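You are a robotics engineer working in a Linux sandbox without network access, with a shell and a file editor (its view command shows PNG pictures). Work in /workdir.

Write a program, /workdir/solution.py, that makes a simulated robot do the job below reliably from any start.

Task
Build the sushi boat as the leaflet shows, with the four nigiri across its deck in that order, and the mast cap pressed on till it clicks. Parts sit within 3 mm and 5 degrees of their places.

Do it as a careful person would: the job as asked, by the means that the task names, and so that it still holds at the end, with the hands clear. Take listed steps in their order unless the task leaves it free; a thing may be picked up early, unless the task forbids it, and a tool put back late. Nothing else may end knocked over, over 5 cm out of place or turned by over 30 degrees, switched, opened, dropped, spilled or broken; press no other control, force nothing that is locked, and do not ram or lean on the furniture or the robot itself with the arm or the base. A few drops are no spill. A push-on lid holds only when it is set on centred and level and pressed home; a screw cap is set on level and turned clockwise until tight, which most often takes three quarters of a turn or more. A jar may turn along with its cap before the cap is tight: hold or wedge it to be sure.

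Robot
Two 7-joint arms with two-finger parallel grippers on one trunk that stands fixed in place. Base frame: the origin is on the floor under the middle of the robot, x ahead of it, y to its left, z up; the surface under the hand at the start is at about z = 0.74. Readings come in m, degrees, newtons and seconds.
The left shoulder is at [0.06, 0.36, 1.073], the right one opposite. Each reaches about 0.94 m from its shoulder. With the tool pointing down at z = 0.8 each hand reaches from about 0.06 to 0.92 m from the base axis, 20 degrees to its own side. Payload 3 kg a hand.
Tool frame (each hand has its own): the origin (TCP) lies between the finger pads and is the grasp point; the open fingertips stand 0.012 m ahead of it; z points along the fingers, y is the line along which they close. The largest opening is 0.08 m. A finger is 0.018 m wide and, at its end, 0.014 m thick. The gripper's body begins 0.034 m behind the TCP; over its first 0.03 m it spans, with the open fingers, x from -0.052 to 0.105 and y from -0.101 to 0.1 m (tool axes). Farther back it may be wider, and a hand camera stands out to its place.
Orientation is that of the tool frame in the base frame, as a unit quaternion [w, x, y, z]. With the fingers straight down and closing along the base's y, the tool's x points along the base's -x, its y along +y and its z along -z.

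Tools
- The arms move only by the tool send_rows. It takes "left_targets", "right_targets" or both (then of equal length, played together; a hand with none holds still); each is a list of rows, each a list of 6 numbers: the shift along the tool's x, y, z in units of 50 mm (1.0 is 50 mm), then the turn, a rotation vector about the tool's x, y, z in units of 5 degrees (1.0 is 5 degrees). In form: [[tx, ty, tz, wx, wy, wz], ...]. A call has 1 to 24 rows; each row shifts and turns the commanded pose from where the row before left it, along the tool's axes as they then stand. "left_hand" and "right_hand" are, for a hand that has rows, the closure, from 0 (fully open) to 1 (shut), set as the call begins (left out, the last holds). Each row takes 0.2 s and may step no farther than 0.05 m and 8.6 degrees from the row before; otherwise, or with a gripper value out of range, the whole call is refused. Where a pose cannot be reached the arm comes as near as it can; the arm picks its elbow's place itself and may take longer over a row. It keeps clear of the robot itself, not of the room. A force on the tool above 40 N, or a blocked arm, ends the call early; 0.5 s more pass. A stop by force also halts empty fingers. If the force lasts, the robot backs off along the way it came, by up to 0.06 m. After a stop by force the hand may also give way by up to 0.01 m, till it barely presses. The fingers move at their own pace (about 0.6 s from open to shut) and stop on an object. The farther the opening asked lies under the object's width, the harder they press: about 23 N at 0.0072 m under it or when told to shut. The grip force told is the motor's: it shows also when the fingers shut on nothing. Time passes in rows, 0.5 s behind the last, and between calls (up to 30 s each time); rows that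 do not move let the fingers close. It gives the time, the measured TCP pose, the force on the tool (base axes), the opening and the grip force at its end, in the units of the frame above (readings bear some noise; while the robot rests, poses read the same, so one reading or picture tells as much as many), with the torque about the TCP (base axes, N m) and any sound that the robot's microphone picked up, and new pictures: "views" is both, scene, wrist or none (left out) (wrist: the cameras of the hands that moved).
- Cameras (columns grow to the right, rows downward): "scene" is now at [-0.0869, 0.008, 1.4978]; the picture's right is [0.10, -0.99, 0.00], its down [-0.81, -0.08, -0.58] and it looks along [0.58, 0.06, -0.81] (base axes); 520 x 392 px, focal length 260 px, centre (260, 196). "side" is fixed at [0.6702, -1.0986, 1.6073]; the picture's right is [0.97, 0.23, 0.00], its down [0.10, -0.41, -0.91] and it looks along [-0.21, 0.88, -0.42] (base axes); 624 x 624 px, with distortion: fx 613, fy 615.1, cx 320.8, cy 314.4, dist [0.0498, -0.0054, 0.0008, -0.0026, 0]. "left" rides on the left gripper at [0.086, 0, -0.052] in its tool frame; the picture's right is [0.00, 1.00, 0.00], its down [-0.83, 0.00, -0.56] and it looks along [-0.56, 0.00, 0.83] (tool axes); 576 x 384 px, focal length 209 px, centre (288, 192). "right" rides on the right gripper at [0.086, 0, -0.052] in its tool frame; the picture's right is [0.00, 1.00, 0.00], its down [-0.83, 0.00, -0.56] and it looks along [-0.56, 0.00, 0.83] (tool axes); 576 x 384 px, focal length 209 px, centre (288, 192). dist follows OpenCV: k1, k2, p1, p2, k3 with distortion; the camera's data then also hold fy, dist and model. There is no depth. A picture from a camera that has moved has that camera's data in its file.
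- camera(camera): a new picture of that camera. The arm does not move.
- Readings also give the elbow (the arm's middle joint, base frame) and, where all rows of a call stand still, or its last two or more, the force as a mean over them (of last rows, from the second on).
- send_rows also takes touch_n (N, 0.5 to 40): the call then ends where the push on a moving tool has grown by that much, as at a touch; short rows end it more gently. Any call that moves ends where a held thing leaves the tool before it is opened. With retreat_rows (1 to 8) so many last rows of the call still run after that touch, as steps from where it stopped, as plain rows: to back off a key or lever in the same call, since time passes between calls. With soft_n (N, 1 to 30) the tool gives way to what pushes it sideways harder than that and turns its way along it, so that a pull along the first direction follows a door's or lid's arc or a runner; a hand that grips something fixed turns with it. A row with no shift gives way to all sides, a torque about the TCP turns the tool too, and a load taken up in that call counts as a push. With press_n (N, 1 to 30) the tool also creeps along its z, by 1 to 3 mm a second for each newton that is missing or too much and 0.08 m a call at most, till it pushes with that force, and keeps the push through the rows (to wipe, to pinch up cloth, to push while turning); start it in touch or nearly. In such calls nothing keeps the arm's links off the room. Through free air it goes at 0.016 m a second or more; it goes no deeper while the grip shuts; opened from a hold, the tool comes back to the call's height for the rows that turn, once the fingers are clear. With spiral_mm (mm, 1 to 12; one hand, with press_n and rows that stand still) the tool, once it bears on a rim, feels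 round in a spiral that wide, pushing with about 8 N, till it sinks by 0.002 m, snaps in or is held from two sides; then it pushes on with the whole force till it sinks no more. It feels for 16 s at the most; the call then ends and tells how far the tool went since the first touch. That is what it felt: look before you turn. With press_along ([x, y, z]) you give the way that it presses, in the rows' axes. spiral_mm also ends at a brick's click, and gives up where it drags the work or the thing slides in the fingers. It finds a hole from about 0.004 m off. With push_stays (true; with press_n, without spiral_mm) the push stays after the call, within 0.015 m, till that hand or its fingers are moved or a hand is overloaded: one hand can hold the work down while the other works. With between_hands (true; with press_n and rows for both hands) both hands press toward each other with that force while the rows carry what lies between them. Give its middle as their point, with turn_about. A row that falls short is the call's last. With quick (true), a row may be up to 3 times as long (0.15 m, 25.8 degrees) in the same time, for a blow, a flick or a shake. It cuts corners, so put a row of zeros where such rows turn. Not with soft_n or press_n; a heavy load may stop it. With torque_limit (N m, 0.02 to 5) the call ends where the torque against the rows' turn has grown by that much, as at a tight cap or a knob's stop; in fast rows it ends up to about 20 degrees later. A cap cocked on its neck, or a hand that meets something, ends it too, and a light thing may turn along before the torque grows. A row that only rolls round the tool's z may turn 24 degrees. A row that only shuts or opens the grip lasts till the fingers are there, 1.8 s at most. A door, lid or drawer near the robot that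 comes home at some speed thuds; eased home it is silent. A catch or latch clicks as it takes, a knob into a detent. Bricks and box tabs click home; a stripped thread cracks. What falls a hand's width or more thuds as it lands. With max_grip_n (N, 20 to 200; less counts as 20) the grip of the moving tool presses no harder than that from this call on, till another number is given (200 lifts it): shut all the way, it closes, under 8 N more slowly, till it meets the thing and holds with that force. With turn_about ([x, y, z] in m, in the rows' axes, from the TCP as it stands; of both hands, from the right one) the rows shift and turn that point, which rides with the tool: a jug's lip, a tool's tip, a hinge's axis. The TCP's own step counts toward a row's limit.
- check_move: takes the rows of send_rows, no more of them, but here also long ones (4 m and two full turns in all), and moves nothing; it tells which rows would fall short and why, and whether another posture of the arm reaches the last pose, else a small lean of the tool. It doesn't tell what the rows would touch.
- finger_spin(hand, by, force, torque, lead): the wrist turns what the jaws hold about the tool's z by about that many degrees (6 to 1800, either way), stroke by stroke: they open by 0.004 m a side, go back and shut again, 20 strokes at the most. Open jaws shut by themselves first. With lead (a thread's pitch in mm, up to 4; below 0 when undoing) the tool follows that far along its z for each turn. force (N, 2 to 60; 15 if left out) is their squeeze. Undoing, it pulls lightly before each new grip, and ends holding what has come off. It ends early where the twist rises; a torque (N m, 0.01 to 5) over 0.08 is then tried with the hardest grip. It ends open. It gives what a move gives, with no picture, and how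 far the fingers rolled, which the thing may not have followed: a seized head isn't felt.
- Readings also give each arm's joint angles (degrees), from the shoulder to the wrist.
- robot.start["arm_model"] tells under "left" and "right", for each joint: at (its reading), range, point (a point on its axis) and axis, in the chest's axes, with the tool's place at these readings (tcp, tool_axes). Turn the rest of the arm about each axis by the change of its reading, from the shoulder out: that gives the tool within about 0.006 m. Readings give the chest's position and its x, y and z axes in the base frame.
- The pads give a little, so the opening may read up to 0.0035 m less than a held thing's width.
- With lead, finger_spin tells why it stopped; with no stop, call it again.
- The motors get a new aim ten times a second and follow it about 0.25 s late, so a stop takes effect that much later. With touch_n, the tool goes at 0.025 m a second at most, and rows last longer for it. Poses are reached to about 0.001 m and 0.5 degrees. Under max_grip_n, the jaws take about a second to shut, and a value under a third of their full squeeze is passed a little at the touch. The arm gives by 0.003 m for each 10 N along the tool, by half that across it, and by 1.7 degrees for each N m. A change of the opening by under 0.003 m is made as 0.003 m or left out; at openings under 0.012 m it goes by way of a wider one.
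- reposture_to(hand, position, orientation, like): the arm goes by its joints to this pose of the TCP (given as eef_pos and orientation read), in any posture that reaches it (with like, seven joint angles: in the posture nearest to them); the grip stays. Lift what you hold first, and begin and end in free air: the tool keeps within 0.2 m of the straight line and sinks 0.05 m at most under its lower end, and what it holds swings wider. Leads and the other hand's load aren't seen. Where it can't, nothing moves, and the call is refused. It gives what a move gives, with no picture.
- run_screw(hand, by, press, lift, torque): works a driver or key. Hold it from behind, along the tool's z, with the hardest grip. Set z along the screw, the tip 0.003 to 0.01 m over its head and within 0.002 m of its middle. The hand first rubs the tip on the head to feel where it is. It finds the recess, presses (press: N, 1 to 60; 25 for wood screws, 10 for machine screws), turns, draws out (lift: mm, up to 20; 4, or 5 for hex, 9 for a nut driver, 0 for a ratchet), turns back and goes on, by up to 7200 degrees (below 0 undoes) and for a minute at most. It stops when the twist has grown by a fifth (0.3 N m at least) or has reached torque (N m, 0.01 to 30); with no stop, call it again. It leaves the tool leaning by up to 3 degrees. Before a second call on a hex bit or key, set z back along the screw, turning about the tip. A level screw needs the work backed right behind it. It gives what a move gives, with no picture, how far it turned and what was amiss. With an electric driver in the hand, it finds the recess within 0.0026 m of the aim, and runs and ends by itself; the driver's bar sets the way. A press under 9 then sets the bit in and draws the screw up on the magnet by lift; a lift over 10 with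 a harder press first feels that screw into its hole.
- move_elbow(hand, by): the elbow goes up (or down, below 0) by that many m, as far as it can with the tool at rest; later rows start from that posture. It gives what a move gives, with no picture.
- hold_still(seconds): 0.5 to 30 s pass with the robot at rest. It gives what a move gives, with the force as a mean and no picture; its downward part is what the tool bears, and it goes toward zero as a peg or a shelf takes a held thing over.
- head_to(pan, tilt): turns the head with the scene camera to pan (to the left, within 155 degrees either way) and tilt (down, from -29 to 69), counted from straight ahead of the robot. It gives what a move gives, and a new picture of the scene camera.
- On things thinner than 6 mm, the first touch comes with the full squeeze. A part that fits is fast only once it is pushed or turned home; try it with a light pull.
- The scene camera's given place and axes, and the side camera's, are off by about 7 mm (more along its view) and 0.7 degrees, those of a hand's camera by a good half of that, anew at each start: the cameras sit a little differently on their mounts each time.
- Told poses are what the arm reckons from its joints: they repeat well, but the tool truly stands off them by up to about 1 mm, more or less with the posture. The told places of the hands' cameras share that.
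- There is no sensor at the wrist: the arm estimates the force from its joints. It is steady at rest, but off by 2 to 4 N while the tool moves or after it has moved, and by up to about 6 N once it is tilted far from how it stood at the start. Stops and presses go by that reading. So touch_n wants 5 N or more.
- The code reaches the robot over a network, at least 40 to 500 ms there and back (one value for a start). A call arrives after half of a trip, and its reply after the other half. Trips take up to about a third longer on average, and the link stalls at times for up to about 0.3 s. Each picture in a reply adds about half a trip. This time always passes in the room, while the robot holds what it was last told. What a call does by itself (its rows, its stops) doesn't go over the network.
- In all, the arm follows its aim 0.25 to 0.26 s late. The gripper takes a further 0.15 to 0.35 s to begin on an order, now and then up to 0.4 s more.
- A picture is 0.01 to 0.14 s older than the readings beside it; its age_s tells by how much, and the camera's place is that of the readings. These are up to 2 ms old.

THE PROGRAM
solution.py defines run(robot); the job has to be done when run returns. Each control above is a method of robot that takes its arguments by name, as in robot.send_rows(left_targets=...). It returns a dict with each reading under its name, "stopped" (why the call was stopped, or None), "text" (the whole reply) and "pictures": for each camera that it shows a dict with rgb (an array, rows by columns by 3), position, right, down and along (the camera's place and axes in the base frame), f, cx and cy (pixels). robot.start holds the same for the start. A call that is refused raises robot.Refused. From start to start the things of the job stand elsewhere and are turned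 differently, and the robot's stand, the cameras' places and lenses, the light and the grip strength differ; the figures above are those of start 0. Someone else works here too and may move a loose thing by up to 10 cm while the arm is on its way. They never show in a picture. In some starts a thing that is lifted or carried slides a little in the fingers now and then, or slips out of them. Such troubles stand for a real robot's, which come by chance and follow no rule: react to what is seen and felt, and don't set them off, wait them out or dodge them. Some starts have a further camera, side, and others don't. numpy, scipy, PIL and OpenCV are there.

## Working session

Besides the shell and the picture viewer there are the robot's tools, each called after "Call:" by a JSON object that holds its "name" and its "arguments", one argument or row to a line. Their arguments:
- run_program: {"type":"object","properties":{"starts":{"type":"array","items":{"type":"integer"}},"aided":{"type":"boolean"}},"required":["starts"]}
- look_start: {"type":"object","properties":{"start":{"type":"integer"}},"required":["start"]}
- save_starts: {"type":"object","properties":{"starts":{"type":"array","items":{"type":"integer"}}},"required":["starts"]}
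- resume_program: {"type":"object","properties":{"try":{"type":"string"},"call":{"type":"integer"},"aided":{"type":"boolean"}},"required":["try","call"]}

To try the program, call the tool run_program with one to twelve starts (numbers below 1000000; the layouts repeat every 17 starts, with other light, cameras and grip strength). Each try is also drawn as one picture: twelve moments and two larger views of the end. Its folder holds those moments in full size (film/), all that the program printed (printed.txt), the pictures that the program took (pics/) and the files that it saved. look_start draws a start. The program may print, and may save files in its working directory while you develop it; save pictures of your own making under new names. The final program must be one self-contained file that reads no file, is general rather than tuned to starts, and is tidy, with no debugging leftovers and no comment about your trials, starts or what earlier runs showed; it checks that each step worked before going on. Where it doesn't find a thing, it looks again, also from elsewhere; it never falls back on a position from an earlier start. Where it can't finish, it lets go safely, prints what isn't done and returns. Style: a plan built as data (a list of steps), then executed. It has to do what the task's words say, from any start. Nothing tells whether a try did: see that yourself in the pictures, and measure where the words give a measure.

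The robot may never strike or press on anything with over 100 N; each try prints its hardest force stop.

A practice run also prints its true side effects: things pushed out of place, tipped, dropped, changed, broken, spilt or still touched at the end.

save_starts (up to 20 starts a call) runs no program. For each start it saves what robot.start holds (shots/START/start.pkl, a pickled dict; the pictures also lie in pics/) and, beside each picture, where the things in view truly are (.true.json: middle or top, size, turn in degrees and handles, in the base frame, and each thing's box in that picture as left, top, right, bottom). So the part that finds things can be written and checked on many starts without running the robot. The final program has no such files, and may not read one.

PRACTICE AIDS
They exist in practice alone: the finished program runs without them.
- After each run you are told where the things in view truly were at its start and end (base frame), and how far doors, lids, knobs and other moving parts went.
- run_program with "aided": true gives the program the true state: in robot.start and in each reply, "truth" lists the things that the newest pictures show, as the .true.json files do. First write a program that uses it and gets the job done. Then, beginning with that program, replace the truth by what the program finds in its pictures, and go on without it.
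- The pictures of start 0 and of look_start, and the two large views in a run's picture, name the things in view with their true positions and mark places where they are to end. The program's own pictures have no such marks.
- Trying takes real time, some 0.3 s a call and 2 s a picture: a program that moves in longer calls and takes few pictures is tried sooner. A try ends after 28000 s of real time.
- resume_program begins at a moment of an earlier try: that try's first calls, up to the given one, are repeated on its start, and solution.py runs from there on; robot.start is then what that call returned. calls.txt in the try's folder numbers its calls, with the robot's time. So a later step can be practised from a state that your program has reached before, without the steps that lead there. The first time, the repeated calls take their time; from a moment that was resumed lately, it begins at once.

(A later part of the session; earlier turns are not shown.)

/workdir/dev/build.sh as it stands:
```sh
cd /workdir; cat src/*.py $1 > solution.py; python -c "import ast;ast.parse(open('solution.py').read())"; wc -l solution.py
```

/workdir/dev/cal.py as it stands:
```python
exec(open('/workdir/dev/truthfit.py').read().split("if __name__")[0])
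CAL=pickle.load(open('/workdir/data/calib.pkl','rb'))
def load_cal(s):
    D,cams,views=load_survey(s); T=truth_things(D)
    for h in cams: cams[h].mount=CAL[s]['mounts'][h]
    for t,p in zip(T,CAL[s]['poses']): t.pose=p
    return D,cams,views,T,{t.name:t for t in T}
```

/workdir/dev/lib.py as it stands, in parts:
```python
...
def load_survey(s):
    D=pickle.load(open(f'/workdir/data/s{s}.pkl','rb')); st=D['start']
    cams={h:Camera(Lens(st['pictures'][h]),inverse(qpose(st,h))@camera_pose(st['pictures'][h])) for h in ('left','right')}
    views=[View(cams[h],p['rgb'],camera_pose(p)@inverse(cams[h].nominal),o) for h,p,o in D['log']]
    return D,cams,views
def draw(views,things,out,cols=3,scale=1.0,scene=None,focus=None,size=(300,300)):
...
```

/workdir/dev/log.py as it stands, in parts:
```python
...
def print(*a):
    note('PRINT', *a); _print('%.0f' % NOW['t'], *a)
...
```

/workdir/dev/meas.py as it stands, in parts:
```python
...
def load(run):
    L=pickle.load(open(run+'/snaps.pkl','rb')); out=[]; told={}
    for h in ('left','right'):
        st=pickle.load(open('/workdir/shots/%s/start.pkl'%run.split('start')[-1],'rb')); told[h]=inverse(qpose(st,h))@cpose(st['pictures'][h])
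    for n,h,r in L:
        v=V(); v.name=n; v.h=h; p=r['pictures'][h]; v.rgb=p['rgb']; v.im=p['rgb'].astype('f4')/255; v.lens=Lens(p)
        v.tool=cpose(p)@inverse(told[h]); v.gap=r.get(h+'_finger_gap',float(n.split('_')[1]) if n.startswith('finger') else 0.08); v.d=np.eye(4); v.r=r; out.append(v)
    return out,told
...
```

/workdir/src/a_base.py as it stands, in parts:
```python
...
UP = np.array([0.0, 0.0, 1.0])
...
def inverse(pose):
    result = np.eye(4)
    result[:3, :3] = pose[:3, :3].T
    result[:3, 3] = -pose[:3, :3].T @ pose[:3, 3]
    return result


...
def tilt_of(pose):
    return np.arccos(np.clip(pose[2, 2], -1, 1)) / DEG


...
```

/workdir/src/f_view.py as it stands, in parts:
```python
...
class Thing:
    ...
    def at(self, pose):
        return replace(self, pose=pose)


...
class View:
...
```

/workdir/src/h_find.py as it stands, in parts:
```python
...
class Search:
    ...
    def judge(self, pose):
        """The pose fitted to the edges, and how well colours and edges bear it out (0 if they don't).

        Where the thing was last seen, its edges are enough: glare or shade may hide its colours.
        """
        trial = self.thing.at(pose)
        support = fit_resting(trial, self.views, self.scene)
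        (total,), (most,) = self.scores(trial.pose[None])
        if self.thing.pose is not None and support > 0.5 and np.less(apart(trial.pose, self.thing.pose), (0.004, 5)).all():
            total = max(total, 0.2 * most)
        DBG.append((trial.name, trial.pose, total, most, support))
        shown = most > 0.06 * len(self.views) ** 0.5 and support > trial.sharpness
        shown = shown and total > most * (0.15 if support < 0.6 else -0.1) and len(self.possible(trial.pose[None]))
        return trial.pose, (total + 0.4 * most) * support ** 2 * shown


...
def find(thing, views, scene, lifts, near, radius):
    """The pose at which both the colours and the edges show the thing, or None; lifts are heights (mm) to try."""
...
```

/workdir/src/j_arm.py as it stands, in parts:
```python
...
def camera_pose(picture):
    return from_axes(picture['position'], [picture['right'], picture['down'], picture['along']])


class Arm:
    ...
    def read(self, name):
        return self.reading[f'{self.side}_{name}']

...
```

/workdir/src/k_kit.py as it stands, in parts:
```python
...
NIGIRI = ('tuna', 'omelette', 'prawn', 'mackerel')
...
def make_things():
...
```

```bash
cd /workdir && cat src/j_arm.py src/c_hues.py; cat dev/log.py
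```

```text
# ---------------------------------------------------------------- moving an arm

ROW_UNITS = np.repeat([0.05, 5 * DEG], 3)
STILL = [0.0] * 6
FULLY_OPEN = 0.08


def rows_along(poses):
    return [(to_vector(inverse(a) @ b) / ROW_UNITS).tolist() for a, b in zip(poses, poses[1:])]


def camera_pose(picture):
    return from_axes(picture['position'], [picture['right'], picture['down'], picture['along']])


class Arm:
    def __init__(self, robot, side):
        self.robot, self.side, self.reading = robot, side, robot.start
        start = robot.start
        self.chain = Chain(start['arm_model'][side], from_axes(start['chest position'], start['chest axes']))
        picture = start['pictures'][side]
        self.camera = Camera(Lens(picture), inverse(self.pose) @ camera_pose(picture))
        self.outward = 1 if side == 'left' else -1
        self.home = shift(0.38, 0.5 * self.outward, 1.08) @ POINT_DOWN
        self.aim, self.sounds = self.pose, ''
        self.load = self.taken = self.leave = None  # what it holds, how it took that and how it is to leave it

    def read(self, name):
        return self.reading[f'{self.side}_{name}']

    @property
    def pose(self):
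        pose = shift(*self.read('eef_pos'))
        pose[:3, :3] = Rotation.from_quat(np.roll(self.read('orientation'), -1)).as_matrix()
        return pose

    @property
    def joints(self):
        return np.array(self.read('joint angles')) * DEG

    @property
    def opening(self):
        return self.read('finger_gap')

    def feels(self, force=0.6):
        """Whether the fingers press on something with this force (N); a doubtful reading is taken again."""
        readings = [self.read('finger_force')]
        while len(readings) < 4 and abs(np.mean(readings) - force) < 0.7:
            self.send([STILL])
            readings.append(self.read('finger_force'))
        return self.opening > 3 * MM and np.mean(readings) > force

    def take_picture(self):
        if self.side not in self.reading.get('pictures', {}):
            self.send([STILL], views='wrist')
        picture = self.reading['pictures'][self.side]
        tool = camera_pose(picture) @ inverse(self.camera.nominal)
        tool[:3, 3] = self.pose[:3, 3]
        return View(self.camera, picture['rgb'], tool, self.opening)

    def send(self, rows, **options):
        """Plays the rows and tells why they were stopped, if they were."""
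        for first in range(0, len(rows), 24):
            self.reading = self.robot.send_rows(**{f'{self.side}_targets': rows[first:first + 24]}, **options)
            self.sounds += str(self.reading.get('heard') or '')
            if self.reading['stopped']:
                break
        return self.reading['stopped']

    def move(self, goal, stride=0.03, touch=None, rest=2):
        """Goes in a straight line. Tells whether it got there: with touch (N) it ends at a touch instead."""
        rows = rows_along(line(self.aim, goal, stride, 6)) + [STILL] * rest
        stopped = self.send(rows, **({'touch_n': touch} if touch else {}))
        if stopped and 'as much as was asked' in stopped:
            fine = line(self.aim, goal, 0.2 * MM, 6)
            self.aim = min(fine, key=lambda pose: np.linalg.norm((pose - self.pose)[:3, 3]))
            return False
        self.aim = self.pose if stopped else goal
        if stopped:
            raise Setback(stopped)
        return True

    def settle(self, goal):
        """Goes to a pose in free air. The arm ignores tiny steps, so each try comes in from a little way off."""
        aside = raised(goal, 3 * MM) @ turn('z', 1.2)
        for _ in range(3):
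            stopped = self.send(rows_along(line(self.aim, aside, 0.03, 6)) + [STILL, *rows_along([aside, goal]), STILL])
            self.aim = self.pose
            distance, angle = apart(self.pose, goal)
            if stopped or distance > 6 * MM or angle > 3:
                raise Setback(stopped or 'the arm fell short')
            if distance < 0.6 * MM and angle < 0.2:
                break

    def set_fingers(self, opening):
        closure = float(np.clip(1 - opening / FULLY_OPEN, 0, 1))
        if self.send([STILL] * 4, **{f'{self.side}_hand': closure}):
            self.aim = self.pose

    def squeeze_gently(self, width, opening):
        """The jaws bite hard on a thing that is much wider than asked, so each try asks just a little less."""
        for depth in np.arange(1, 3.8, 0.3):
            self.set_fingers(width - depth * MM)
            if self.feels(1.7):
                return
            self.set_fingers(opening)

    def press(self, force, rows=10):
        """Pushes along the fingers with this force (N)."""
        start = self.aim
        self.send([STILL] * rows, press_n=force)
        sunk = (inverse(start) @ self.pose)[2, 3] + 0.55 * MM * abs(self.read('contact_force')[2])
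        self.aim = start @ shift(z=sunk)

    def clearance(self, pose, obstacles, opening=None, margin=3):
        hand = hand_shape(round((self.opening if opening is None else opening) / MM), margin)
        return hand.clearance(pose, obstacles)

    def links_clear(self, joints, obstacles):
        """Whether the forearm and the wrist keep off the table and the obstacles in all these postures."""
        tools, points, _ = self.chain.forward(joints)
        elbow, wrist, knuckle = points[:, 3], points[:, 4], tools[:, :3, 3] - 0.21 * tools[:, :3, 2]
        for centres, radius in ((wrist, 0.105), (np.vstack([(elbow + wrist) / 2, (elbow + 3 * wrist) / 4, knuckle]), 0.08)):
            bottom = centres[:, 2].min() - radius
            if bottom < TABLE or (cKDTree(centres).query(obstacles[obstacles[:, 2] > bottom][::3])[0] < radius).any():
                return False
        return True

    def passes(self, poses, obstacles, margin):
        """Whether the hand and its load keep the margin from the obstacles at all these poses."""
        return all(self.clearance(pose, obstacles) > margin and
                   (not self.load or self.load.shape.clearance(pose @ self.load.pose, obstacles) > margin)
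                   for pose in poses)

    def legs(self, start, end, depth=3):
        """Postures to pass on the way between two, so that the tool stays near the straight line."""
        path = np.linspace(start, end, 13)
        tools = self.chain.forward(path)[0]
        straight = np.linspace(tools[0, :3, 3], tools[-1, :3, 3], 13)
        stray = tools[:, :3, 3] - straight
        if depth and (stray[:, 2].min() < -0.015 or np.abs(stray).max() > 0.08):
            middle, reached = self.chain.solve((shift(*-stray[6]) @ tools[6])[None], path[6:7], relax=0, rounds=15)
            if reached[0]:
                return self.legs(start, middle[0], depth - 1) + self.legs(middle[0], end, depth - 1)
        return [end]

    def can_step(self, goal, obstacles):
        """Whether the goal is close by, with a straight way to it that is free."""
        distance, angle = apart(self.aim, goal)
        if distance > 0.13 or angle > 25:
            return False
        posture, reached = self.chain.solve(goal[None], [self.joints], relax=0, rounds=15)
        return (reached[0] and self.links_clear(posture, obstacles)
                and self.passes(line(self.aim, goal, 0.008, 4)[1:], obstacles, 0.005))

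    def can_reach(self, goal, obstacles):
        return self.can_step(goal, obstacles) or any(self.routes(goal, obstacles))

    def routes(self, goal, obstacles):
        """Free ways to the goal, the lowest first: each is a pose to rise to and the postures to swing through."""
        posture, strain = self.chain.postures([goal])
        lowest = min(self.aim[2, 3], goal[2, 3])
        for level in np.arange(lowest, max(lowest, 1.15) + 0.01, 0.025) if np.isfinite(strain[0]) else []:
            risen, over = (raised(pose, max(0, level - pose[2, 3])) for pose in (self.aim, goal))
            if not self.passes([risen, over], obstacles, 0.015):
                continue
            ends, reached = self.chain.solve(np.array([risen, over]), [self.joints, posture[0]], relax=0, rounds=15)
            if not reached[1] or np.greater(apart(self.chain.forward(ends[0])[0][0], risen), (0.02, 6)).any():
                continue
            postures = self.legs(*ends)
            path = np.vstack([np.linspace(a, b, 2 + int(np.abs(b - a).max() / (2.5 * DEG)))
                              for a, b in zip([ends[0]] + postures, postures)])
            upright = line(self.aim, risen, 0.01, 6)[1:] + line(goal, over, 0.01, 6)
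            if (self.passes(self.chain.forward(path)[0], obstacles, 0.015) and self.links_clear(path, obstacles)
                    and self.passes(upright, obstacles, 0)):
                yield risen, postures

    def swing(self, posture):
        pose = self.chain.forward(posture)[0][0]
        orientation = np.roll(Rotation.from_matrix(pose[:3, :3]).as_quat(), 1)
        self.reading = self.robot.reposture_to(hand=self.side, position=pose[:3, 3].tolist(),
                                               orientation=orientation.tolist(), like=(posture / DEG).tolist())
        self.aim = self.pose if self.reading['stopped'] else pose
        if self.reading['stopped']:
            raise Setback(self.reading['stopped'])

    def travel(self, goal, obstacles):
        """Rises as far as it must, swings over to the goal and comes down to it."""
        if self.can_step(goal, obstacles):
            return self.move(goal)
        for _ in range(3):
            risen, postures = next(self.routes(goal, obstacles), (None, None))
            if postures is None:
                break
            if risen[2, 3] > self.aim[2, 3] + MM:
                self.move(risen, rest=0)
            try:
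                for posture in postures:
                    self.swing(posture)
            except self.robot.Refused:
                self.move(raised(self.aim, np.clip(1.15 - self.aim[2, 3], 0, 0.04)))
                continue
            return self.move(goal)
        raise Setback('found no free way')


# ---------------------------------------------------------------- colours

PALETTE = {
    'table': '231812 3d2b24 503930 55423e 664c42 725b57 6f656c 8f828e',
    'walnut': '221109 342628 543a30 6e5855 9b92a1',
    'pine': '77634a 9f886f bba994 c3ab8b e0c8ac dfcfc1 f8e6cc',
    'oak': '412413 7d5b41 9d765d a98b7f c6aeb2',
    'green': '5d6a3f 60753b 78904e 819878 8ea663 a6bdaa',
    'blue': '101220 29283e 1b2c59 343f6a 2c4a8c 7d91cc',
    'red': '5b110e 76322e 9a2521 a93b3c 9f5f6d dcb6d4',
    'tuna': '801922 782b2e a72733 bb384b b65465 b77e91',
    'prawn': '8d5450 b17674 d8786f de9898 e9b3ba f1cdd9',
    'omelette': '382004 5e3c06 8a5c06 b4840c 826828 c2a026 c0a347 eecf41 fcec73 ebde99',
    'mackerel': '4d5c75 637494 748bb2 889abb 98b1da bbd2f4',
    'rice': '7a7a83 98989e aeb2c3 c8c8cc eef1f8',
    'cloth': '882423 999398 b4b0b8 ccc9d2 eef1f8',
    'paper': '64646c 7a6d58 969aaa b2b2be ccd1e4 eef1f8',
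    'slate': '303440 3f4659 484a57 545d73 78829f',
    'brass': '361c09 462803 6b4817 977845 a07c24 e8cc70 fff6dc',
}


def tone(rgb):
    """Colours as points in a space in which one unit is about what a material varies by."""
    logs = np.log(rgb + 16.0)
    chroma = logs[:, :2] - logs[:, 1:]
    size = np.linalg.norm(chroma, axis=1, keepdims=True) / 0.4 + 1e-6
    chroma = chroma * np.arcsinh(size) / size
    return np.c_[chroma @ [1, 1] / 0.12, chroma @ [1, -1] / 0.07, logs.mean(axis=1) / 0.17]


@lru_cache(maxsize=None)
def likelihoods(material):
    """How well each of 64 x 64 x 64 colours suits the material."""
    swatches = tone(np.array([list(bytes.fromhex(code)) for code in PALETTE[material].split()]))
    colours = tone(np.indices((64, 64, 64)).reshape(3, -1).T * 4 + 2)
    return np.mean([(1 + ((colours - swatch) ** 2).sum(axis=1) / 6) ** -4.5 for swatch in swatches], axis=0)


@lru_cache(maxsize=None)
def odds(material, instead):
    """How far each colour speaks for the material (up to 1) or against it (down to -1)."""
    rivals = likelihoods(instead) + 0.04 * sum(likelihoods(other) for other in PALETTE if other != material)
    return np.clip(np.log(likelihoods(material) / (rivals + 3e-4)) / 2, -1, 1).astype(np.float32)


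# ---- development logging (not part of the final program)
import pickle, time, traceback
DBG = []
LOG = []
REC = []
SEEN = {}
NOW = {'truth': None, 't': 0}
def note(*a):
    LOG.append('%6.1f ' % NOW['t'] + ' '.join(str(x) for x in a))
def vec(v):
    return '[' + ' '.join('%.1f' % x for x in v) + ']'
TN = {'hull': 'boat hull', 'deck': 'bamboo deck', 'cabin': 'boat cabin', 'roof': 'cabin roof', 'railing': 'boat railing', 'other railing': 'boat railing',
      'mast': 'boat mast', 'sail': 'boat sail', 'cap': 'mast cap', 'slate': 'sushi slate', **{n: n + ' nigiri' for n in NIGIRI}}
def vs_truth(thing, pose):
    m = apply(pose, thing.shape.middle)
    c = [t for t in NOW['truth'] or [] if t['name'] == TN.get(thing.name)]
    if not c:
        return ''
    t = min(c, key=lambda t: np.linalg.norm(m - t['centre']))
    d = (m - t['centre']) / MM
    if thing.name == 'hull':
        d[2] = (pose[2, 3] - 0.792) / MM
    per = 360 / min(thing.folds, 4)
    return 'err' + vec(d) + ' yaw%.1f tilt%.0f/%s' % ((np.arctan2(pose[1, 0], pose[0, 0]) / DEG - t['yaw'] + per / 2) % per - per / 2, tilt_of(pose), t.get('tilt'))
class Spy:
    def __init__(self, robot):
        self.r = robot; self.start = robot.start; self.Refused = robot.Refused; self.n = 0
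    def __getattr__(self, name):
        def call(**k):
            self.n += 1
            try:
                rep = getattr(self.r, name)(**k)
            except self.Refused as e:
                note('REFUSED', name, str(e)[:150]); raise
            NOW['t'] = rep.get('time_s', NOW['t']); NOW['call'] = self.n
            if k.get('views'):
                NOW['truth'] = rep.get('truth')
                busy = [TN.get(a.load.name) for a in NOW['b'].arms if a.load] + [NOW.get('last')]
                NOW['last'] = busy[0]
                for t in NOW['truth'] or []:
                    was = SEEN.get(t['name'])
                    if was and t['name'] not in busy and t['name'] != 'boat railing' and np.linalg.norm(np.subtract(was, t['centre'])) > 0.0025:
                        note('TRUTH', t['name'], 'moved', vec(np.subtract(t['centre'], was) / MM))
                    SEEN[t['name']] = t['centre']
            if rep.get('stopped') and 'as much as was asked' not in rep['stopped'] or rep.get('heard'):
                side = 'left' if 'left_targets' in k or k.get('hand') == 'left' else 'right'
                note('  stop:', str(rep.get('stopped'))[:60], 'heard', rep.get('heard'), 'F', vec(rep[side + '_contact_force']))
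            return rep
        return call
def wrap(cls, name, before=None, after=None):
    f = getattr(cls, name)
    def g(*a, **k):
        if before: before(*a, **k)
        r = f(*a, **k)
        if after: after(r, *a, **k)
        return r
    setattr(cls, name, g)
VIEWS = []
def _pic(v, arm, *a):
    v.k = len(VIEWS); VIEWS.append(dict(side=arm.side, jpg=cv2.imencode('.png', v.rgb)[1], tool=v.tool, told=camera_pose(arm.reading['pictures'][arm.side]), read=arm.pose, opening=arm.opening, truth=NOW['truth'], t=NOW['t'], call=NOW.get('call')))
wrap(Arm, 'take_picture', after=_pic)
_track = track
def track(thing, slack, views, scene):
    p = thing.pose; s0 = edge_support(thing, views, scene); s = _track(thing, slack, views, scene); NOW['fit'] = (p, thing.pose, s, s0); return s
def state(b):
    return {n: (t.pose, t.held) for n, t in b.scene.things.items()}
def _refit0(b, thing, slack, views):
    REC.append(dict(kind='refit', name=thing.name, slack=slack, views=[v.k for v in views], state=state(b)))
def delta(thing, p, q):
    return vec(np.r_[(apply(q @ inverse(p), thing.at(p).pivot) - thing.at(p).pivot) / MM, to_vector(q @ inverse(p))[3:] / DEG])
def _refit(r, b, thing, slack, views):
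    p, q, s, s0 = NOW['fit']; REC[-1]['result'] = (q, s)
    note(' #%d' % (len(REC) - 1), thing.name, 'held' * thing.held, '%.2f>%.2f' % (s0, s), '' if r else 'REJECTED', delta(thing, p, q), vs_truth(thing, views[-1].tool @ p if thing.held else q))
wrap(Builder, 'refit', _refit0, _refit)
def _load0(b, arm, view):
    NOW['prior'] = arm.load.pose
    REC.append(dict(kind='load', name=arm.load.name, views=[view.k], state=state(b), ref=NOW['ref']))
def _load(r, b, arm, view):
    thing = arm.load; p = NOW['prior']; REC[-1]['result'] = (thing.pose, 0); took = thing.pose is not p
    note(' #%d' % (len(REC) - 1), thing.name, 'held %.2f' % edge_support(thing.at(p), [view], b.scene.known()), vs_truth(thing, view.tool @ p),
         *(['SLID %.2f' % edge_support(thing, [view], b.scene.known()), delta(thing, p, thing.pose), vs_truth(thing, view.tool @ thing.pose)] if took else []))
wrap(Builder, 'refit_load', _load0, _load)
wrap(Arm, 'squeeze_gently', after=lambda r, a, *x: note('  squeezed', '%.1f/%.1f' % (a.opening / MM, a.read('finger_force'))))
def _spot0(b, thing, views, *a):
    DBG.clear(); NOW['was'] = thing.pose
    REC.append(dict(kind='spot', name=thing.name, args=a, views=[v.k for v in views], state=state(b)))
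def _spot(r, b, thing, views, *a):
    d = [x for x in DBG if x[1] is thing.pose]; REC[-1]['result'] = (thing.pose if r else None, 0)
    mv = np.linalg.norm(thing.middle - thing.at(NOW['was']).middle) / MM if r and NOW['was'] is not None else 0
    note(' #%d spot' % (len(REC) - 1), thing.name, len(views), 'views', ('ratio%.2f sup%.2f moved%.0f ' % (d[0][2] / d[0][3], d[0][4], mv) + vs_truth(thing, thing.pose)) if r else 'NOT FOUND')
    if mv > 12: print('moved:', thing.name, round(mv), 'at', NOW['t'])
wrap(Builder, 'spot', _spot0, _spot)
wrap(Builder, 'approach', lambda b, t, h: note('APPROACH', t.name, h.arm.side, 'cost%.1f' % h.cost, 'w%.0f open%.0f' % (h.grip.width / MM, h.opening / MM), 'lean%.0f' % (180 - tilt_of(h.tool)), vec(h.grip.pose[:3, 3] / MM), 'call', NOW.get('call')))
wrap(Builder, 'grasp', lambda b, t, h, d: (note('GRASP', t.name), NOW.update(ref=len(VIEWS) + 1)), lambda r, b, t, h, d: note('  gap%.1f force%.1f' % (h.arm.opening / MM, h.arm.read('finger_force')), 'in hand', delta(t, inverse(h.grip.pose), t.pose)))
wrap(Builder, 'park', lambda b, a, *x: note('PARK', a.load.name))
wrap(Builder, 'insert', lambda b, a, s: note('INSERT', s.part, 'call', NOW.get('call')))
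wrap(Builder, 'search', lambda b, t, *x: note('SEARCH', t.name))
wrap(Builder, 'lower', lambda b, *x: NOW.update(pecks=len(SETTLE)), lambda r, b, a, p, *x: note('  lowered', r, 'pecks', len(SETTLE) - NOW['pecks'], 'at', vec(to_vector(inverse(p) @ a.pose @ a.load.pose) / FIT_UNITS)))
wrap(Builder, 'shows', after=lambda r, b, t, *v: note('  shows', r, 'v%d %.2f col%.3f' % (v[-1].k, edge_support(t, v, b.scene.known()), Search(t, v, b.scene.known(t)).scores(t.pose[None])[0][0] / len(v))))
wrap(Arm, 'move', lambda a, *x, **k: NOW.update(f0=a.read('contact_force')), lambda r, a, g, *x, **k: r or note('  touch', vec((a.pose - g)[:3, 3] / MM), 'F', vec(NOW['f0']), vec(a.read('contact_force'))))
wrap(Builder, 'line_up', after=lambda r, b, a, s, sp: a.load.hangs and note('  lined up', delta(a.load, inverse(a.taken.grip.pose), a.load.pose), vs_truth(a.load, a.pose @ a.load.pose)))
wrap(Builder, 'recover', lambda b: note('RECOVER'))
def _rel(b, a, o):
    note('RELEASE', a.load.name, 'F', vec(a.read('contact_force')))
wrap(Builder, 'release', _rel)
wrap(Builder, 'in_place', after=lambda r, b, s, *x: note('IN PLACE' if r else 'NOT IN PLACE', s.part))
wrap(Arm, 'press', after=lambda r, a, f: note('press', f, vec(a.pose[:3, 3] / MM), a.sounds))
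def _settle0(a, goal):
    NOW['n0'] = NOW.get('call')
wrap(Arm, 'settle', _settle0, lambda r, a, goal: SETTLE.append((NOW['call'] - NOW['n0'], *to_vector(inverse(goal) @ a.pose) / FIT_UNITS)))
SETTLE = []
_print = print
def print(*a):
    note('PRINT', *a); _print('%.0f' % NOW['t'], *a)
_Builder_init = Builder.__init__
def _init(b, robot):
    _Builder_init(b, robot); NOW['b'] = b
Builder.__init__ = _init
_run = run
def run(robot):
    t0 = time.process_time()
    try:
        _run(Spy(robot))
    except Exception:
        _print(traceback.format_exc()[-1200:])
    finally:
        b = NOW['b']
        open('log.txt', 'w').write('\n'.join(LOG) + '\n')
        start = {k: v for k, v in robot.start.items() if k != 'pictures'}
        pickle.dump(dict(views=VIEWS, rec=REC, settle=SETTLE, start=start, cams={a.side: (a.camera.nominal, a.camera.mount) for a in b.arms}, end=state(b)), open('rec.pkl', 'wb'))
        _print('cpu %.0f s, %d pictures' % (time.process_time() - t0, len(VIEWS)))
```

```bash
cd /workdir && export OMP_NUM_THREADS=1 OPENBLAS_NUM_THREADS=1 && cat dev/t8.py && cat dev/lib.py | head -60 && cat dev/p1.py && time python dev/t8.py 4
```

```text
exec(open('/workdir/dev/cal.py').read())
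def symerr(t,P,n):
    best=min(np.linalg.norm(to_vector(inverse(t.pose)@P@turn('z',360*k/n))[3:])/DEG for k in range(n))
    return np.linalg.norm(apply(P,t.shape.middle)-t.middle)/MM,best
DBG=[]
for s in (map(int,sys.argv[1:]) if sys.argv[1:] else STARTS):
    _,ccal,_,T,N=load_cal(s); D,cams,views=load_survey(s); t0=time.time(); line_=f'{s:2d}'; log=[]
    for h in cams:
        p=D['start']['pictures'][h]; views.append(View(cams[h],p['rgb'],camera_pose(p)@inverse(cams[h].nominal),0.08))
    K=make_things(); known=lambda:[t for t in K.values() if t.pose is not None]
    def loc(n,lifts=(0,)):
        DBG.clear(); K[n].pose=find(K[n],views,known(),lifts,UP,np.inf)
        tr=[t for t in T if t.name[:5]==n.replace('other ','')[:5]]
        for _,q,tot,most,sup in DBG: log.append((s,n,min(symerr(t,q,K[n].folds)[0] for t in tr),tot,most,sup,q is K[n].pose))
    loc('hull')
    K['hull'].pose=levelled(K['hull']); adjust({K['hull']:FLAT},views,known(),(14,12,12,10,10,8,8,6,6,4,4,3,3,2),list(cams.values()))
    big=['slate','deck','railing','other railing','roof','cabin']
    for n in ['leaflet']+big: loc(n)
    big=[n for n in big if K[n].pose is not None]
    for n in big: K[n].pose=levelled(K[n])
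    adjust({K[n]:FLAT for n in ['hull']+big if K[n].pose is not None},views,known(),(8,8,6,6,5,5,4,4,3,3,2,2,1.5,1.5),list(cams.values()))
    for n in NIGIRI: loc(n,(0,12))
    loc('sail',[26])
    if K['sail'].pose is not None:
        tr=[K['stand'].at(K['sail'].pose@sp@inverse(SAIL_ON_STAND)) for sp in K['sail'].spins]
        sup=[fit(t,LEVEL,views,known()) for t in tr]; K['stand'].pose=tr[np.argmax(sup)].pose; line_+=' st %.2f/%.2f'%(max(sup),min(sup))
        K['mast'].pose=K['stand'].pose@MAST_IN_STAND; K['sail'].pose=K['stand'].pose@SAIL_ON_STAND
    loc('cap',(0,12))
    for n,th in K.items():
        if th.pose is None: line_+=' '+n+' NONE!'; continue
        t=min((t for t in T if t.name[:5]==n.replace('other ','')[:5]),key=lambda t:np.linalg.norm(t.middle-th.middle))
        d,a=symerr(t,th.pose,th.folds)
        if t.tilt and n!='cap': a=abs(tilt_of(th.pose)-t.tilt)
        if d>2.5 or a>4: line_+=f' {n[:4]} {d:.0f}/{a:.0f}'+('!' if d>8 or a>15 else ' ')
    line_+=' cams '+' '.join('%.1f/%.2f'%(apart(cams[h].mount,ccal[h].mount)[0]/MM,apart(cams[h].mount,ccal[h].mount)[1]) for h in cams)
    print(line_,'%.0fs'%(time.time()-t0),flush=True); pickle.dump(log,open(f'/tmp/log{s}.pkl','wb'))
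    pickle.dump(dict(poses={n:t.pose for n,t in K.items()},mounts={h:c.mount for h,c in cams.items()}),open(f'/workdir/data/found{s}.pk','wb'))
"""dev helpers: load the sources and the survey data"""
import sys,pickle,time,glob,os
FILES=sorted(glob.glob('/workdir/src/*.py'))
for f in FILES: exec(compile(open(f).read(),f,'exec'))
np.set_printoptions(precision=2,suppress=True,linewidth=200)
STARTS=sorted(int(os.path.basename(f)[1:-4]) for f in glob.glob('/workdir/data/s*.pkl'))
def qpose(r,h):
    q=r[h+'_orientation']; T=shift(*r[h+'_eef_pos']); T[:3,:3]=Rotation.from_quat([q[1],q[2],q[3],q[0]]).as_matrix(); return T
def load_survey(s):
    D=pickle.load(open(f'/workdir/data/s{s}.pkl','rb')); st=D['start']
    cams={h:Camera(Lens(st['pictures'][h]),inverse(qpose(st,h))@camera_pose(st['pictures'][h])) for h in ('left','right')}
    views=[View(cams[h],p['rgb'],camera_pose(p)@inverse(cams[h].nominal),o) for h,p,o in D['log']]
    return D,cams,views
def draw(views,things,out,cols=3,scale=1.0,scene=None,focus=None,size=(300,300)):
    ims=[]
    for i,v in enumerate(views):
        im=cv2.resize((255*(v.rgb[...,::-1]/255.)**0.8).astype('u1'),None,fx=scale,fy=scale,interpolation=cv2.INTER_CUBIC)
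        n=0
        for t in things:
            ix=v.edges_of(t,scene if scene is not None else things)
            if len(ix)<4: continue
            px=v.lens.project(apply(v.frame(t)@t.pose,t.shape.edges.points[ix])); w=Trace(t,v,ix).match(3)[1]
            if t is focus: n=len(ix)
            for p,ww in zip(px,w): cv2.circle(im,tuple(np.round(((p+.5)*scale-.5)*8).astype(int)),5,(0,255,0) if ww>0.08 else (255,0,255),-1,cv2.LINE_AA,3)
        if focus is not None:
            if not n: continue
            c=v.lens.project(apply(v.frame(focus),focus.middle))*scale; im=cv2.getRectSubPix(im,size,(round(c[0])+.5,round(c[1])+.5))
        im=np.ascontiguousarray(im[::-1,::-1]); cv2.putText(im,str(i),(5,20),0,0.6,(0,255,255),2); ims.append(im)
    while len(ims)%cols: ims.append(ims[0]*0)
    im=np.vstack([np.hstack(ims[i:i+cols]) for i in range(0,len(ims),cols)])
    if out: cv2.imwrite(out,im)
    return im
exec(open('/workdir/dev/lib.py').read())
class R: pass
SEATS=[('deck','hull',shift(z=-.012)),('railing','hull',shift(y=PIN_Y*MM)),('other railing','hull',shift(y=-PIN_Y*MM)),('cabin','hull',shift(PEG*MM)),('roof','cabin',shift(z=.038))]+[(n,'hull',shift(x*MM)) for n,x in zip(NIGIRI,(-69,-23,23,69))]+[('mast','hull',shift(.16,0,-.012)),('sail','mast',shift(z=.08)),('cap','sail',shift(z=.093))]
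def setup(s):
    D=pickle.load(open(f'/workdir/data/s{s}.pkl','rb')); r=R(); r.start=D['start']; F=pickle.load(open(f'/workdir/data/found{s}.pk','rb'))
    arms=[Arm(r,h) for h in('left','right')]; S=Scene()
    for n,p in F['poses'].items(): S[n].pose=p
    c=S['cap']; c.pose=levelled(c)
    S.mark_ground(); return S,arms
def lean(h): return '%.0f'%(np.arccos(-h.tool[2,2])/DEG)
if __name__=='__main__':
  for s in map(int,sys.argv[1:]):
    S,arms=setup(s); out=f'{s:2d} '; t0=time.time(); P0={n:t.pose for n,t in S.things.items()}
    for n,b,seat in SEATS:
        t=S[n]; goal=S[b].pose@seat; out+=n[:4]+':'
        for k in range(4):
            c,a,l=choose(S,t,goal,arms)
            if not a:
                S0=setup(s)[0]; c,a,l=choose(S0,S0[n],goal,arms,False); out+='NONE! early:%.0f'%c+(f'({lean(a)},{a.cost:.1f})' if a else ''); break
            out+=f'{a.arm.side[0]}{c:.0f}'+(f'({lean(a)},{lean(l)})' if lean(l)!='0' else '')
            if apart(l.pose,goal)[0]<1e-4: break
            t.pose=levelled(t.at(l.pose)); out+='w%.0f>'%(a.grip.width/MM)
        out+=' '; t.pose=goal
    print(out,'%.0fs'%(time.time()-t0),flush=True)
 4 st 0.70/0.13 tuna 359/110! praw 17/0! cap 1/5  cams 0.9/0.11 1.2/0.16 57s
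real	0m57.586s
user	0m56.507s
sys	0m1.098s
```

```bash
cd /workdir && export OMP_NUM_THREADS=1 OPENBLAS_NUM_THREADS=1 && cat > dev/t9.py <<'EOF'
exec(open('/workdir/dev/cal.py').read())
DBG=[]
s=int(sys.argv[1]); n=sys.argv[2]
_,ccal,_,T,N=load_cal(s); D,cams,views=load_survey(s)
F=pickle.load(open(f'/workdir/data/found{s}.pk','rb'))
for h in cams:
    cams[h].mount=F['mounts'][h]
    p=D['start']['pictures'][h]; views.append(View(cams[h],p['rgb'],camera_pose(p)@inverse(cams[h].nominal),0.08))
K=make_things()
for m in ['hull','leaflet','slate','deck','railing','other railing','roof','cabin']: K[m].pose=F['poses'][m]
known=lambda:[t for t in K.values() if t.pose is not None]
for t in T:
    if t.name in NIGIRI: print(t.name,t.middle,t.tilt)
P=find(K[n],views,known(),(0,12),UP,np.inf)
for _,q,tot,most,sup in DBG: print(K[n].at(q).middle,'%.0f tot%.2f most%.2f sup%.2f'%(tilt_of(q),tot,most,sup),q is P)
draw(views,[K[n].at(P)],'/workdir/v/d.png',cols=5,scale=2,scene=known(),focus=None) if 0 else None
t=K[n].at(P); draw(views,[t],'/workdir/v/d.png',cols=5,scale=2,scene=known(),focus=t,size=(240,240))
EOF
python dev/t9.py 4 tuna
```

```text
tuna [0.68 0.5  0.75] 0
omelette [0.71 0.38 0.75] 0
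prawn [0.47 0.21 0.75] 90
mackerel [0.46 0.34 0.76] 0
[0.68 0.5  0.75] 0 tot1.32 most1.47 sup0.52 False
[0.68 0.5  0.75] 0 tot1.40 most1.54 sup0.51 False
[0.68 0.5  0.76] 2 tot1.37 most1.45 sup0.52 False
[0.47 0.21 0.75] 90 tot0.10 most2.21 sup0.74 True
```

```bash
cd /workdir && export OMP_NUM_THREADS=1 OPENBLAS_NUM_THREADS=1 && sed -i 's/return trial.pose, (total + 0.4 \* most) \* support \*\* 2 \* shown/return trial.pose, (total + 0.2 * most) * support ** 2 * shown/' src/h_find.py && bash dev/build.sh dev/log.py && cp solution.py keep/dev_030.py && cat dev/all8.sh dev/sum.sh && (nohup bash dev/all8.sh > /tmp/all8.txt 2>&1 &)
```

```text
2051 solution.py
export OMP_NUM_THREADS=1 OPENBLAS_NUM_THREADS=1; (python dev/t8.py 0 1 2 3 4 5 6 7 8 9 10 11 12 > /tmp/a.txt &  python dev/t8.py 13 14 15 16 17 21 22 23 25 27 29 30 > /tmp/b.txt; wait); cat /tmp/a.txt /tmp/b.txt | cut -c1-330
# sum.sh RUN: the noteworthy lines of each log
for d in /workdir/runs/$1_start*; do echo "== $d $(grep -c 'IN PLACE' $d/log.txt) placed, pecks $(grep -o 'pecks [0-9]*' $d/log.txt | cut -d' ' -f2 | tr '\n' ' ')"; egrep "SLID|REJECTED|NOT |shows False|REFUSED|lowered False|TRUTH|thud" $d/log.txt | sed -E 's/ yaw[^ ]* tilt[^ ]*//g' | cut -c1-${2:-130} | head -${3:-14}; done
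```

Call:
{"name": "run_program", "arguments": {
  "starts": [36,37,38,43,45,46],
  "aided": true
}}

```text
start 36: the program ran to its end; ended at 1326 s after 694 calls; force stops 0; side effects: none; picture: runs/030_start36/film.png
truly, at the start (base frame, m): boat hull middle [0.605, 0.024, 0.782], turned -90.0 degrees; bamboo deck middle [0.458, -0.065, 0.754], turned -90.0 degrees; boat cabin middle [0.571, 0.301, 0.763], turned 154.0 degrees; cabin roof middle [0.597, 0.471, 0.756], turned 114.0 degrees; boat railing middle [0.376, -0.298, 0.752], turned 92.0 degrees; boat railing middle [0.482, -0.296, 0.752], turned 82.0 degrees; boat mast middle [0.575, -0.335, 0.834], turned -90.0 degrees; boat sail middle [0.66, -0.297, 0.809], turned -90.0 degrees; tuna nigiri middle [0.641, 0.39, 0.753], turned 1.0 degrees; omelette nigiri middle [0.393, 0.44, 0.753], turned -70.0 degrees; prawn nigiri middle [0.393, 0.254, 0.753], turned 176.0 degrees; mackerel nigiri middle [0.664, 0.3, 0.753], turned -16.0 degrees; mast cap middle [0.765, -0.254, 0.749], turned 61.0 degrees; sushi slate middle [0.46, 0.3, 0.746], turned -90.0 degrees
truly, at the end (base frame, m): boat hull middle [0.605, 0.024, 0.782], turned -90.0 degrees; bamboo deck middle [0.605, 0.071, 0.794], turned -90.0 degrees; boat cabin middle [0.605, 0.218, 0.815], turned -90.0 degrees; cabin roof middle [0.604, 0.218, 0.846], turned 90.0 degrees; boat railing middle [0.543, 0.071, 0.804], turned 90.0 degrees; boat railing middle [0.667, 0.07, 0.804], turned 90.0 degrees; boat mast middle [0.605, -0.09, 0.87], turned -90.0 degrees; boat sail middle [0.605, -0.089, 0.903], turned -90.0 degrees; tuna nigiri middle [0.604, 0.139, 0.805], turned -90.0 degrees; omelette nigiri middle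 [0.605, 0.093, 0.805], turned 90.0 degrees; prawn nigiri middle [0.604, 0.048, 0.805], turned 90.0 degrees; mackerel nigiri middle [0.605, 0.001, 0.805], turned -90.0 degrees; mast cap middle [0.605, -0.09, 0.965], turned -29.0 degrees; sushi slate middle [0.46, 0.3, 0.746], turned -90.0 degrees
656 Setback: stopped in row 4 (left hand): the held thing left the tool; the commanded pose is now the measured one
730 Setback: stopped (left hand): the held thing left the tool; the commanded pose is now the measured one
cpu 135 s, 204 pictures

start 37: the program ran to its end; ended at 1069 s after 628 calls; force stops 0; side effects: none; picture: runs/030_start37/film.png
truly, at the start (base frame, m): boat hull middle [0.573, 0.102, 0.782], turned -87.0 degrees; bamboo deck middle [0.415, 0.094, 0.754], turned -93.0 degrees; boat cabin middle [0.535, 0.434, 0.763], turned 68.0 degrees; cabin roof middle [0.566, 0.584, 0.756], turned 101.0 degrees; boat railing middle [0.334, -0.179, 0.752], turned -95.0 degrees; boat railing middle [0.443, -0.124, 0.752], turned -102.0 degrees; boat mast middle [0.525, -0.235, 0.834], turned -90.0 degrees; boat sail middle [0.61, -0.197, 0.809], turned -90.0 degrees; tuna nigiri middle [0.416, 0.559, 0.753], turned -83.0 degrees; omelette nigiri middle [0.639, 0.437, 0.753], turned -18.0 degrees; prawn nigiri middle [0.376, 0.362, 0.765], turned -20.0 degrees; mackerel nigiri middle [0.64, 0.512, 0.753], turned 120.0 degrees; mast cap middle [0.705, -0.161, 0.749], turned 54.0 degrees; sushi slate middle [0.388, 0.406, 0.746], turned -94.0 degrees; sushi boat leaflet middle [0.857, 0.183, 0.873], turned -92.0 degrees
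truly, at the end (base frame, m): boat hull middle [0.573, 0.102, 0.782], turned -86.0 degrees; bamboo deck middle [0.57, 0.148, 0.794], turned -86.0 degrees; boat cabin middle [0.561, 0.296, 0.815], turned -177.0 degrees; cabin roof middle [0.561, 0.296, 0.846], turned -177.0 degrees; boat railing middle [0.508, 0.145, 0.804], turned -86.0 degrees; boat railing middle [0.632, 0.152, 0.804], turned -86.0 degrees; boat mast middle [0.58, -0.011, 0.87], turned -87.0 degrees; boat sail middle [0.579, -0.011, 0.903], turned -86.0 degrees; tuna nigiri middle [0.566, 0.218, 0.805], turned -87.0 degrees; omelette nigiri middle [0.568, 0.172, 0.805], turned -86.0 degrees; prawn nigiri middle [0.571, 0.126, 0.805], turned -86.0 degrees; mackerel nigiri middle [0.575, 0.081, 0.805], turned 94.0 degrees; mast cap middle [0.579, -0.011, 0.965], turned -27.0 degrees; sushi slate middle [0.388, 0.406, 0.746], turned -94.0 degrees
cpu 121 s, 189 pictures

start 38: the program ran to its end; ended at 1274 s after 809 calls; force stops 0; side effects: none; picture: runs/030_start38/film.png
truly, at the start (base frame, m): boat hull middle [0.636, 0.089, 0.782], turned -93.0 degrees; bamboo deck middle [0.434, 0.07, 0.754], turned -83.0 degrees; boat cabin middle [0.557, 0.577, 0.763], turned -139.0 degrees; cabin roof middle [0.601, 0.37, 0.756], turned -103.0 degrees; boat railing middle [0.5, -0.167, 0.752], turned 100.0 degrees; boat railing middle [0.44, -0.234, 0.752], turned 96.0 degrees; boat mast middle [0.575, -0.285, 0.834], turned -90.0 degrees; boat sail middle [0.66, -0.247, 0.809], turned -90.0 degrees; tuna nigiri middle [0.677, 0.496, 0.753], turned -172.0 degrees; omelette nigiri middle [0.706, 0.379, 0.753], turned 63.0 degrees; prawn nigiri middle [0.465, 0.206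, 0.753], turned -100.0 degrees; mackerel nigiri middle [0.458, 0.335, 0.765], turned -6.0 degrees; mast cap middle [0.459, -0.407, 0.749], turned -180.0 degrees; sushi slate middle [0.462, 0.351, 0.746], turned -85.0 degrees; sushi boat leaflet middle [0.906, 0.128, 0.873], turned -88.0 degrees
truly, at the end (base frame, m): boat hull middle [0.636, 0.089, 0.782], turned -93.0 degrees; bamboo deck middle [0.638, 0.135, 0.794], turned -92.0 degrees; boat cabin middle [0.645, 0.283, 0.815], turned 177.0 degrees; cabin roof middle [0.645, 0.283, 0.846], turned -3.0 degrees; boat railing middle [0.577, 0.137, 0.804], turned 87.0 degrees; boat railing middle [0.7, 0.133, 0.804], turned 87.0 degrees; boat mast middle [0.63, -0.025, 0.87], turned -93.0 degrees; boat sail middle [0.63, -0.025, 0.903], turned -94.0 degrees; tuna nigiri middle [0.641, 0.203, 0.805], turned 87.0 degrees; omelette nigiri middle [0.639, 0.156, 0.805], turned -93.0 degrees; prawn nigiri middle [0.638, 0.112, 0.805], turned -93.0 degrees; mackerel nigiri middle [0.635, 0.067, 0.805], turned -93.0 degrees; mast cap middle [0.468, -0.382, 0.749], turned -20.0 degrees; sushi slate middle [0.462, 0.351, 0.746], turned -85.0 degrees
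578 Setback: the omelette slipped out
745 moved: prawn 70 at 744.8
1184 Setback: found no free way
1189 Setback: found no free way
1195 Setback: found no free way
1200 Setback: found no free way
1206 Setback: found no free way
1211 Setback: found no free way
1216 Setback: found no free way
1221 Setback: found no free way
1227 Setback: found no free way
1232 Setback: found no free way
1237 Setback: found no free way
1243 Setback: found no free way
1248 Setback: found no free way
1253 Setback: found no free way
1253 Stopped: found no free way. Not done: build in cap, press home cap
cpu 156 s, 203 pictures

start 43: the program ran to its end; ended at 1192 s after 668 calls; force stops 0; side effects: none; picture: runs/030_start43/film.png
truly, at the start (base frame, m): boat hull middle [0.508, -0.026, 0.782], turned -92.0 degrees; bamboo deck middle [0.338, -0.013, 0.754], turned -103.0 degrees; boat cabin middle [0.649, 0.39, 0.763], turned -65.0 degrees; cabin roof middle [0.315, 0.415, 0.756], turned -178.0 degrees; boat railing middle [0.303, -0.366, 0.752], turned -76.0 degrees; boat railing middle [0.389, -0.274, 0.752], turned -98.0 degrees; boat mast middle [0.475, -0.385, 0.834], turned -90.0 degrees; boat sail middle [0.56, -0.347, 0.809], turned -90.0 degrees; tuna nigiri middle [0.431, 0.405, 0.753], turned 87.0 degrees; omelette nigiri middle [0.352, 0.198, 0.765], turned 112.0 degrees; prawn nigiri middle [0.283, 0.255, 0.753], turned -168.0 degrees; mackerel nigiri middle [0.598, 0.26, 0.753], turned 14.0 degrees; mast cap middle [0.636, 0.034, 0.749], turned -151.0 degrees; sushi slate middle [0.36, 0.25, 0.746], turned -90.0 degrees; sushi boat leaflet middle [0.79, 0.03, 0.873], turned -89.0 degrees
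truly, at the end (base frame, m): boat hull middle [0.508, -0.026, 0.782], turned -92.0 degrees; bamboo deck middle [0.511, 0.02, 0.794], turned 88.0 degrees; boat cabin middle [0.517, 0.168, 0.815], turned -92.0 degrees; cabin roof middle [0.517, 0.168, 0.846], turned -92.0 degrees; boat railing middle [0.449, 0.022, 0.804], turned 88.0 degrees; boat railing middle [0.572, 0.018, 0.804], turned -92.0 degrees; boat mast middle [0.504, -0.14, 0.87], turned 87.0 degrees; boat sail middle [0.503, -0.141, 0.903], turned -93.0 degrees; tuna nigiri middle [0.513, 0.089, 0.805], turned 88.0 degrees; omelette nigiri middle [0.511, 0.041, 0.805], turned 88.0 degrees; prawn nigiri middle [0.51, -0.003, 0.805], turned -93.0 degrees; mackerel nigiri middle [0.507, -0.049, 0.805], turned 88.0 degrees; mast cap middle [0.504, -0.14, 0.965], turned -133.0 degrees; sushi slate middle [0.36, 0.25, 0.746], turned -90.0 degrees
272 Setback: the arm fell short
cpu 199 s, 206 pictures

start 45: the program ran to its end; ended at 1010 s after 604 calls; force stops 0; side effects: none; picture: runs/030_start45/film.png
truly, at the start (base frame, m): boat hull middle [0.545, -0.039, 0.782], turned -94.0 degrees; bamboo deck middle [0.323, -0.015, 0.754], turned -85.0 degrees; boat cabin middle [0.473, 0.296, 0.763], turned -7.0 degrees; cabin roof middle [0.636, 0.282, 0.756], turned 54.0 degrees; boat railing middle [0.399, -0.284, 0.752], turned -86.0 degrees; boat railing middle [0.341, -0.256, 0.752], turned 80.0 degrees; boat mast middle [0.475, -0.385, 0.834], turned -90.0 degrees; boat sail middle [0.56, -0.347, 0.809], turned -90.0 degrees; tuna nigiri middle [0.339, 0.43, 0.753], turned 43.0 degrees; omelette nigiri middle [0.498, 0.423, 0.753], turned 166.0 degrees; prawn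 nigiri middle [0.374, 0.143, 0.765], turned 172.0 degrees; mackerel nigiri middle [0.329, 0.178, 0.765], turned -168.0 degrees; mast cap middle [0.462, -0.44, 0.749], turned -44.0 degrees; sushi slate middle [0.365, 0.26, 0.746], turned -99.0 degrees; sushi boat leaflet middle [0.789, -0.007, 0.873], turned -84.0 degrees
truly, at the end (base frame, m): boat hull middle [0.545, -0.039, 0.782], turned -94.0 degrees; bamboo deck middle [0.549, 0.006, 0.794], turned 86.0 degrees; boat cabin middle [0.559, 0.154, 0.815], turned -4.0 degrees; cabin roof middle [0.56, 0.154, 0.846], turned 176.0 degrees; boat railing middle [0.61, 0.003, 0.804], turned -94.0 degrees; boat railing middle [0.487, 0.012, 0.804], turned 86.0 degrees; boat mast middle [0.537, -0.153, 0.87], turned -4.0 degrees; boat sail middle [0.537, -0.154, 0.903], turned -94.0 degrees; tuna nigiri middle [0.554, 0.075, 0.805], turned 86.0 degrees; omelette nigiri middle [0.55, 0.031, 0.805], turned 86.0 degrees; prawn nigiri middle [0.547, -0.017, 0.805], turned -95.0 degrees; mackerel nigiri middle [0.543, -0.061, 0.805], turned -94.0 degrees; mast cap middle [0.537, -0.153, 0.965], turned -4.0 degrees; sushi slate middle [0.365, 0.26, 0.746], turned -99.0 degrees
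cpu 116 s, 188 pictures

start 46: the program ran to its end; ended at 1316 s after 763 calls; force stops 0; side effects: none; picture: runs/030_start46/film.png
truly, at the start (base frame, m): boat hull middle [0.505, 0.024, 0.782], turned -90.0 degrees; bamboo deck middle [0.343, 0.052, 0.754], turned -97.0 degrees; boat cabin middle [0.635, 0.281, 0.763], turned -43.0 degrees; cabin roof middle [0.61, 0.47, 0.756], turned -8.0 degrees; boat railing middle [0.326, -0.152, 0.752], turned -56.0 degrees; boat railing middle [0.368, -0.353, 0.752], turned 50.0 degrees; boat mast middle [0.475, -0.335, 0.834], turned -90.0 degrees; boat sail middle [0.56, -0.297, 0.809], turned -90.0 degrees; tuna nigiri middle [0.385, 0.34, 0.765], turned 83.0 degrees; omelette nigiri middle [0.3, 0.361, 0.76], turned -127.0 degrees; prawn nigiri middle [0.29, 0.262, 0.753], turned -3.0 degrees; mackerel nigiri middle [0.464, 0.366, 0.753], turned -50.0 degrees; mast cap middle [0.635, -0.03, 0.749], turned -165.0 degrees; sushi boat leaflet middle [0.775, -0.046, 0.873], turned -92.0 degrees; sushi slate middle [0.36, 0.3, 0.746], turned -90.0 degrees
truly, at the end (base frame, m): boat hull middle [0.505, 0.024, 0.782], turned -90.0 degrees; bamboo deck middle [0.505, 0.07, 0.794], turned 90.0 degrees; boat cabin middle [0.505, 0.218, 0.815], turned 90.0 degrees; cabin roof middle [0.505, 0.218, 0.846], turned 90.0 degrees; boat railing middle [0.567, 0.07, 0.804], turned 90.0 degrees; boat railing middle [0.444, 0.07, 0.804], turned 90.0 degrees; boat mast middle [0.505, -0.09, 0.87], turned 90.0 degrees; boat sail middle [0.505, -0.089, 0.903], turned -90.0 degrees; tuna nigiri middle [0.506, 0.138, 0.805], turned 90.0 degrees; omelette nigiri middle [0.505, 0.093, 0.805],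 turned 91.0 degrees; prawn nigiri middle [0.505, 0.047, 0.805], turned 90.0 degrees; mackerel nigiri middle [0.505, 0.001, 0.805], turned -90.0 degrees; mast cap middle [0.505, -0.09, 0.965], turned 46.0 degrees; sushi slate middle [0.36, 0.3, 0.746], turned -90.0 degrees
608 Setback: found no free way
616 Setback: found no free way
626 Setback: found no free way
634 Setback: found no free way
1186 Setback: stopped in row 5 (left hand): the held thing left the tool; the commanded pose is now the measured one
1208 moved: cap 55 at 1208.4
cpu 220 s, 212 pictures
```

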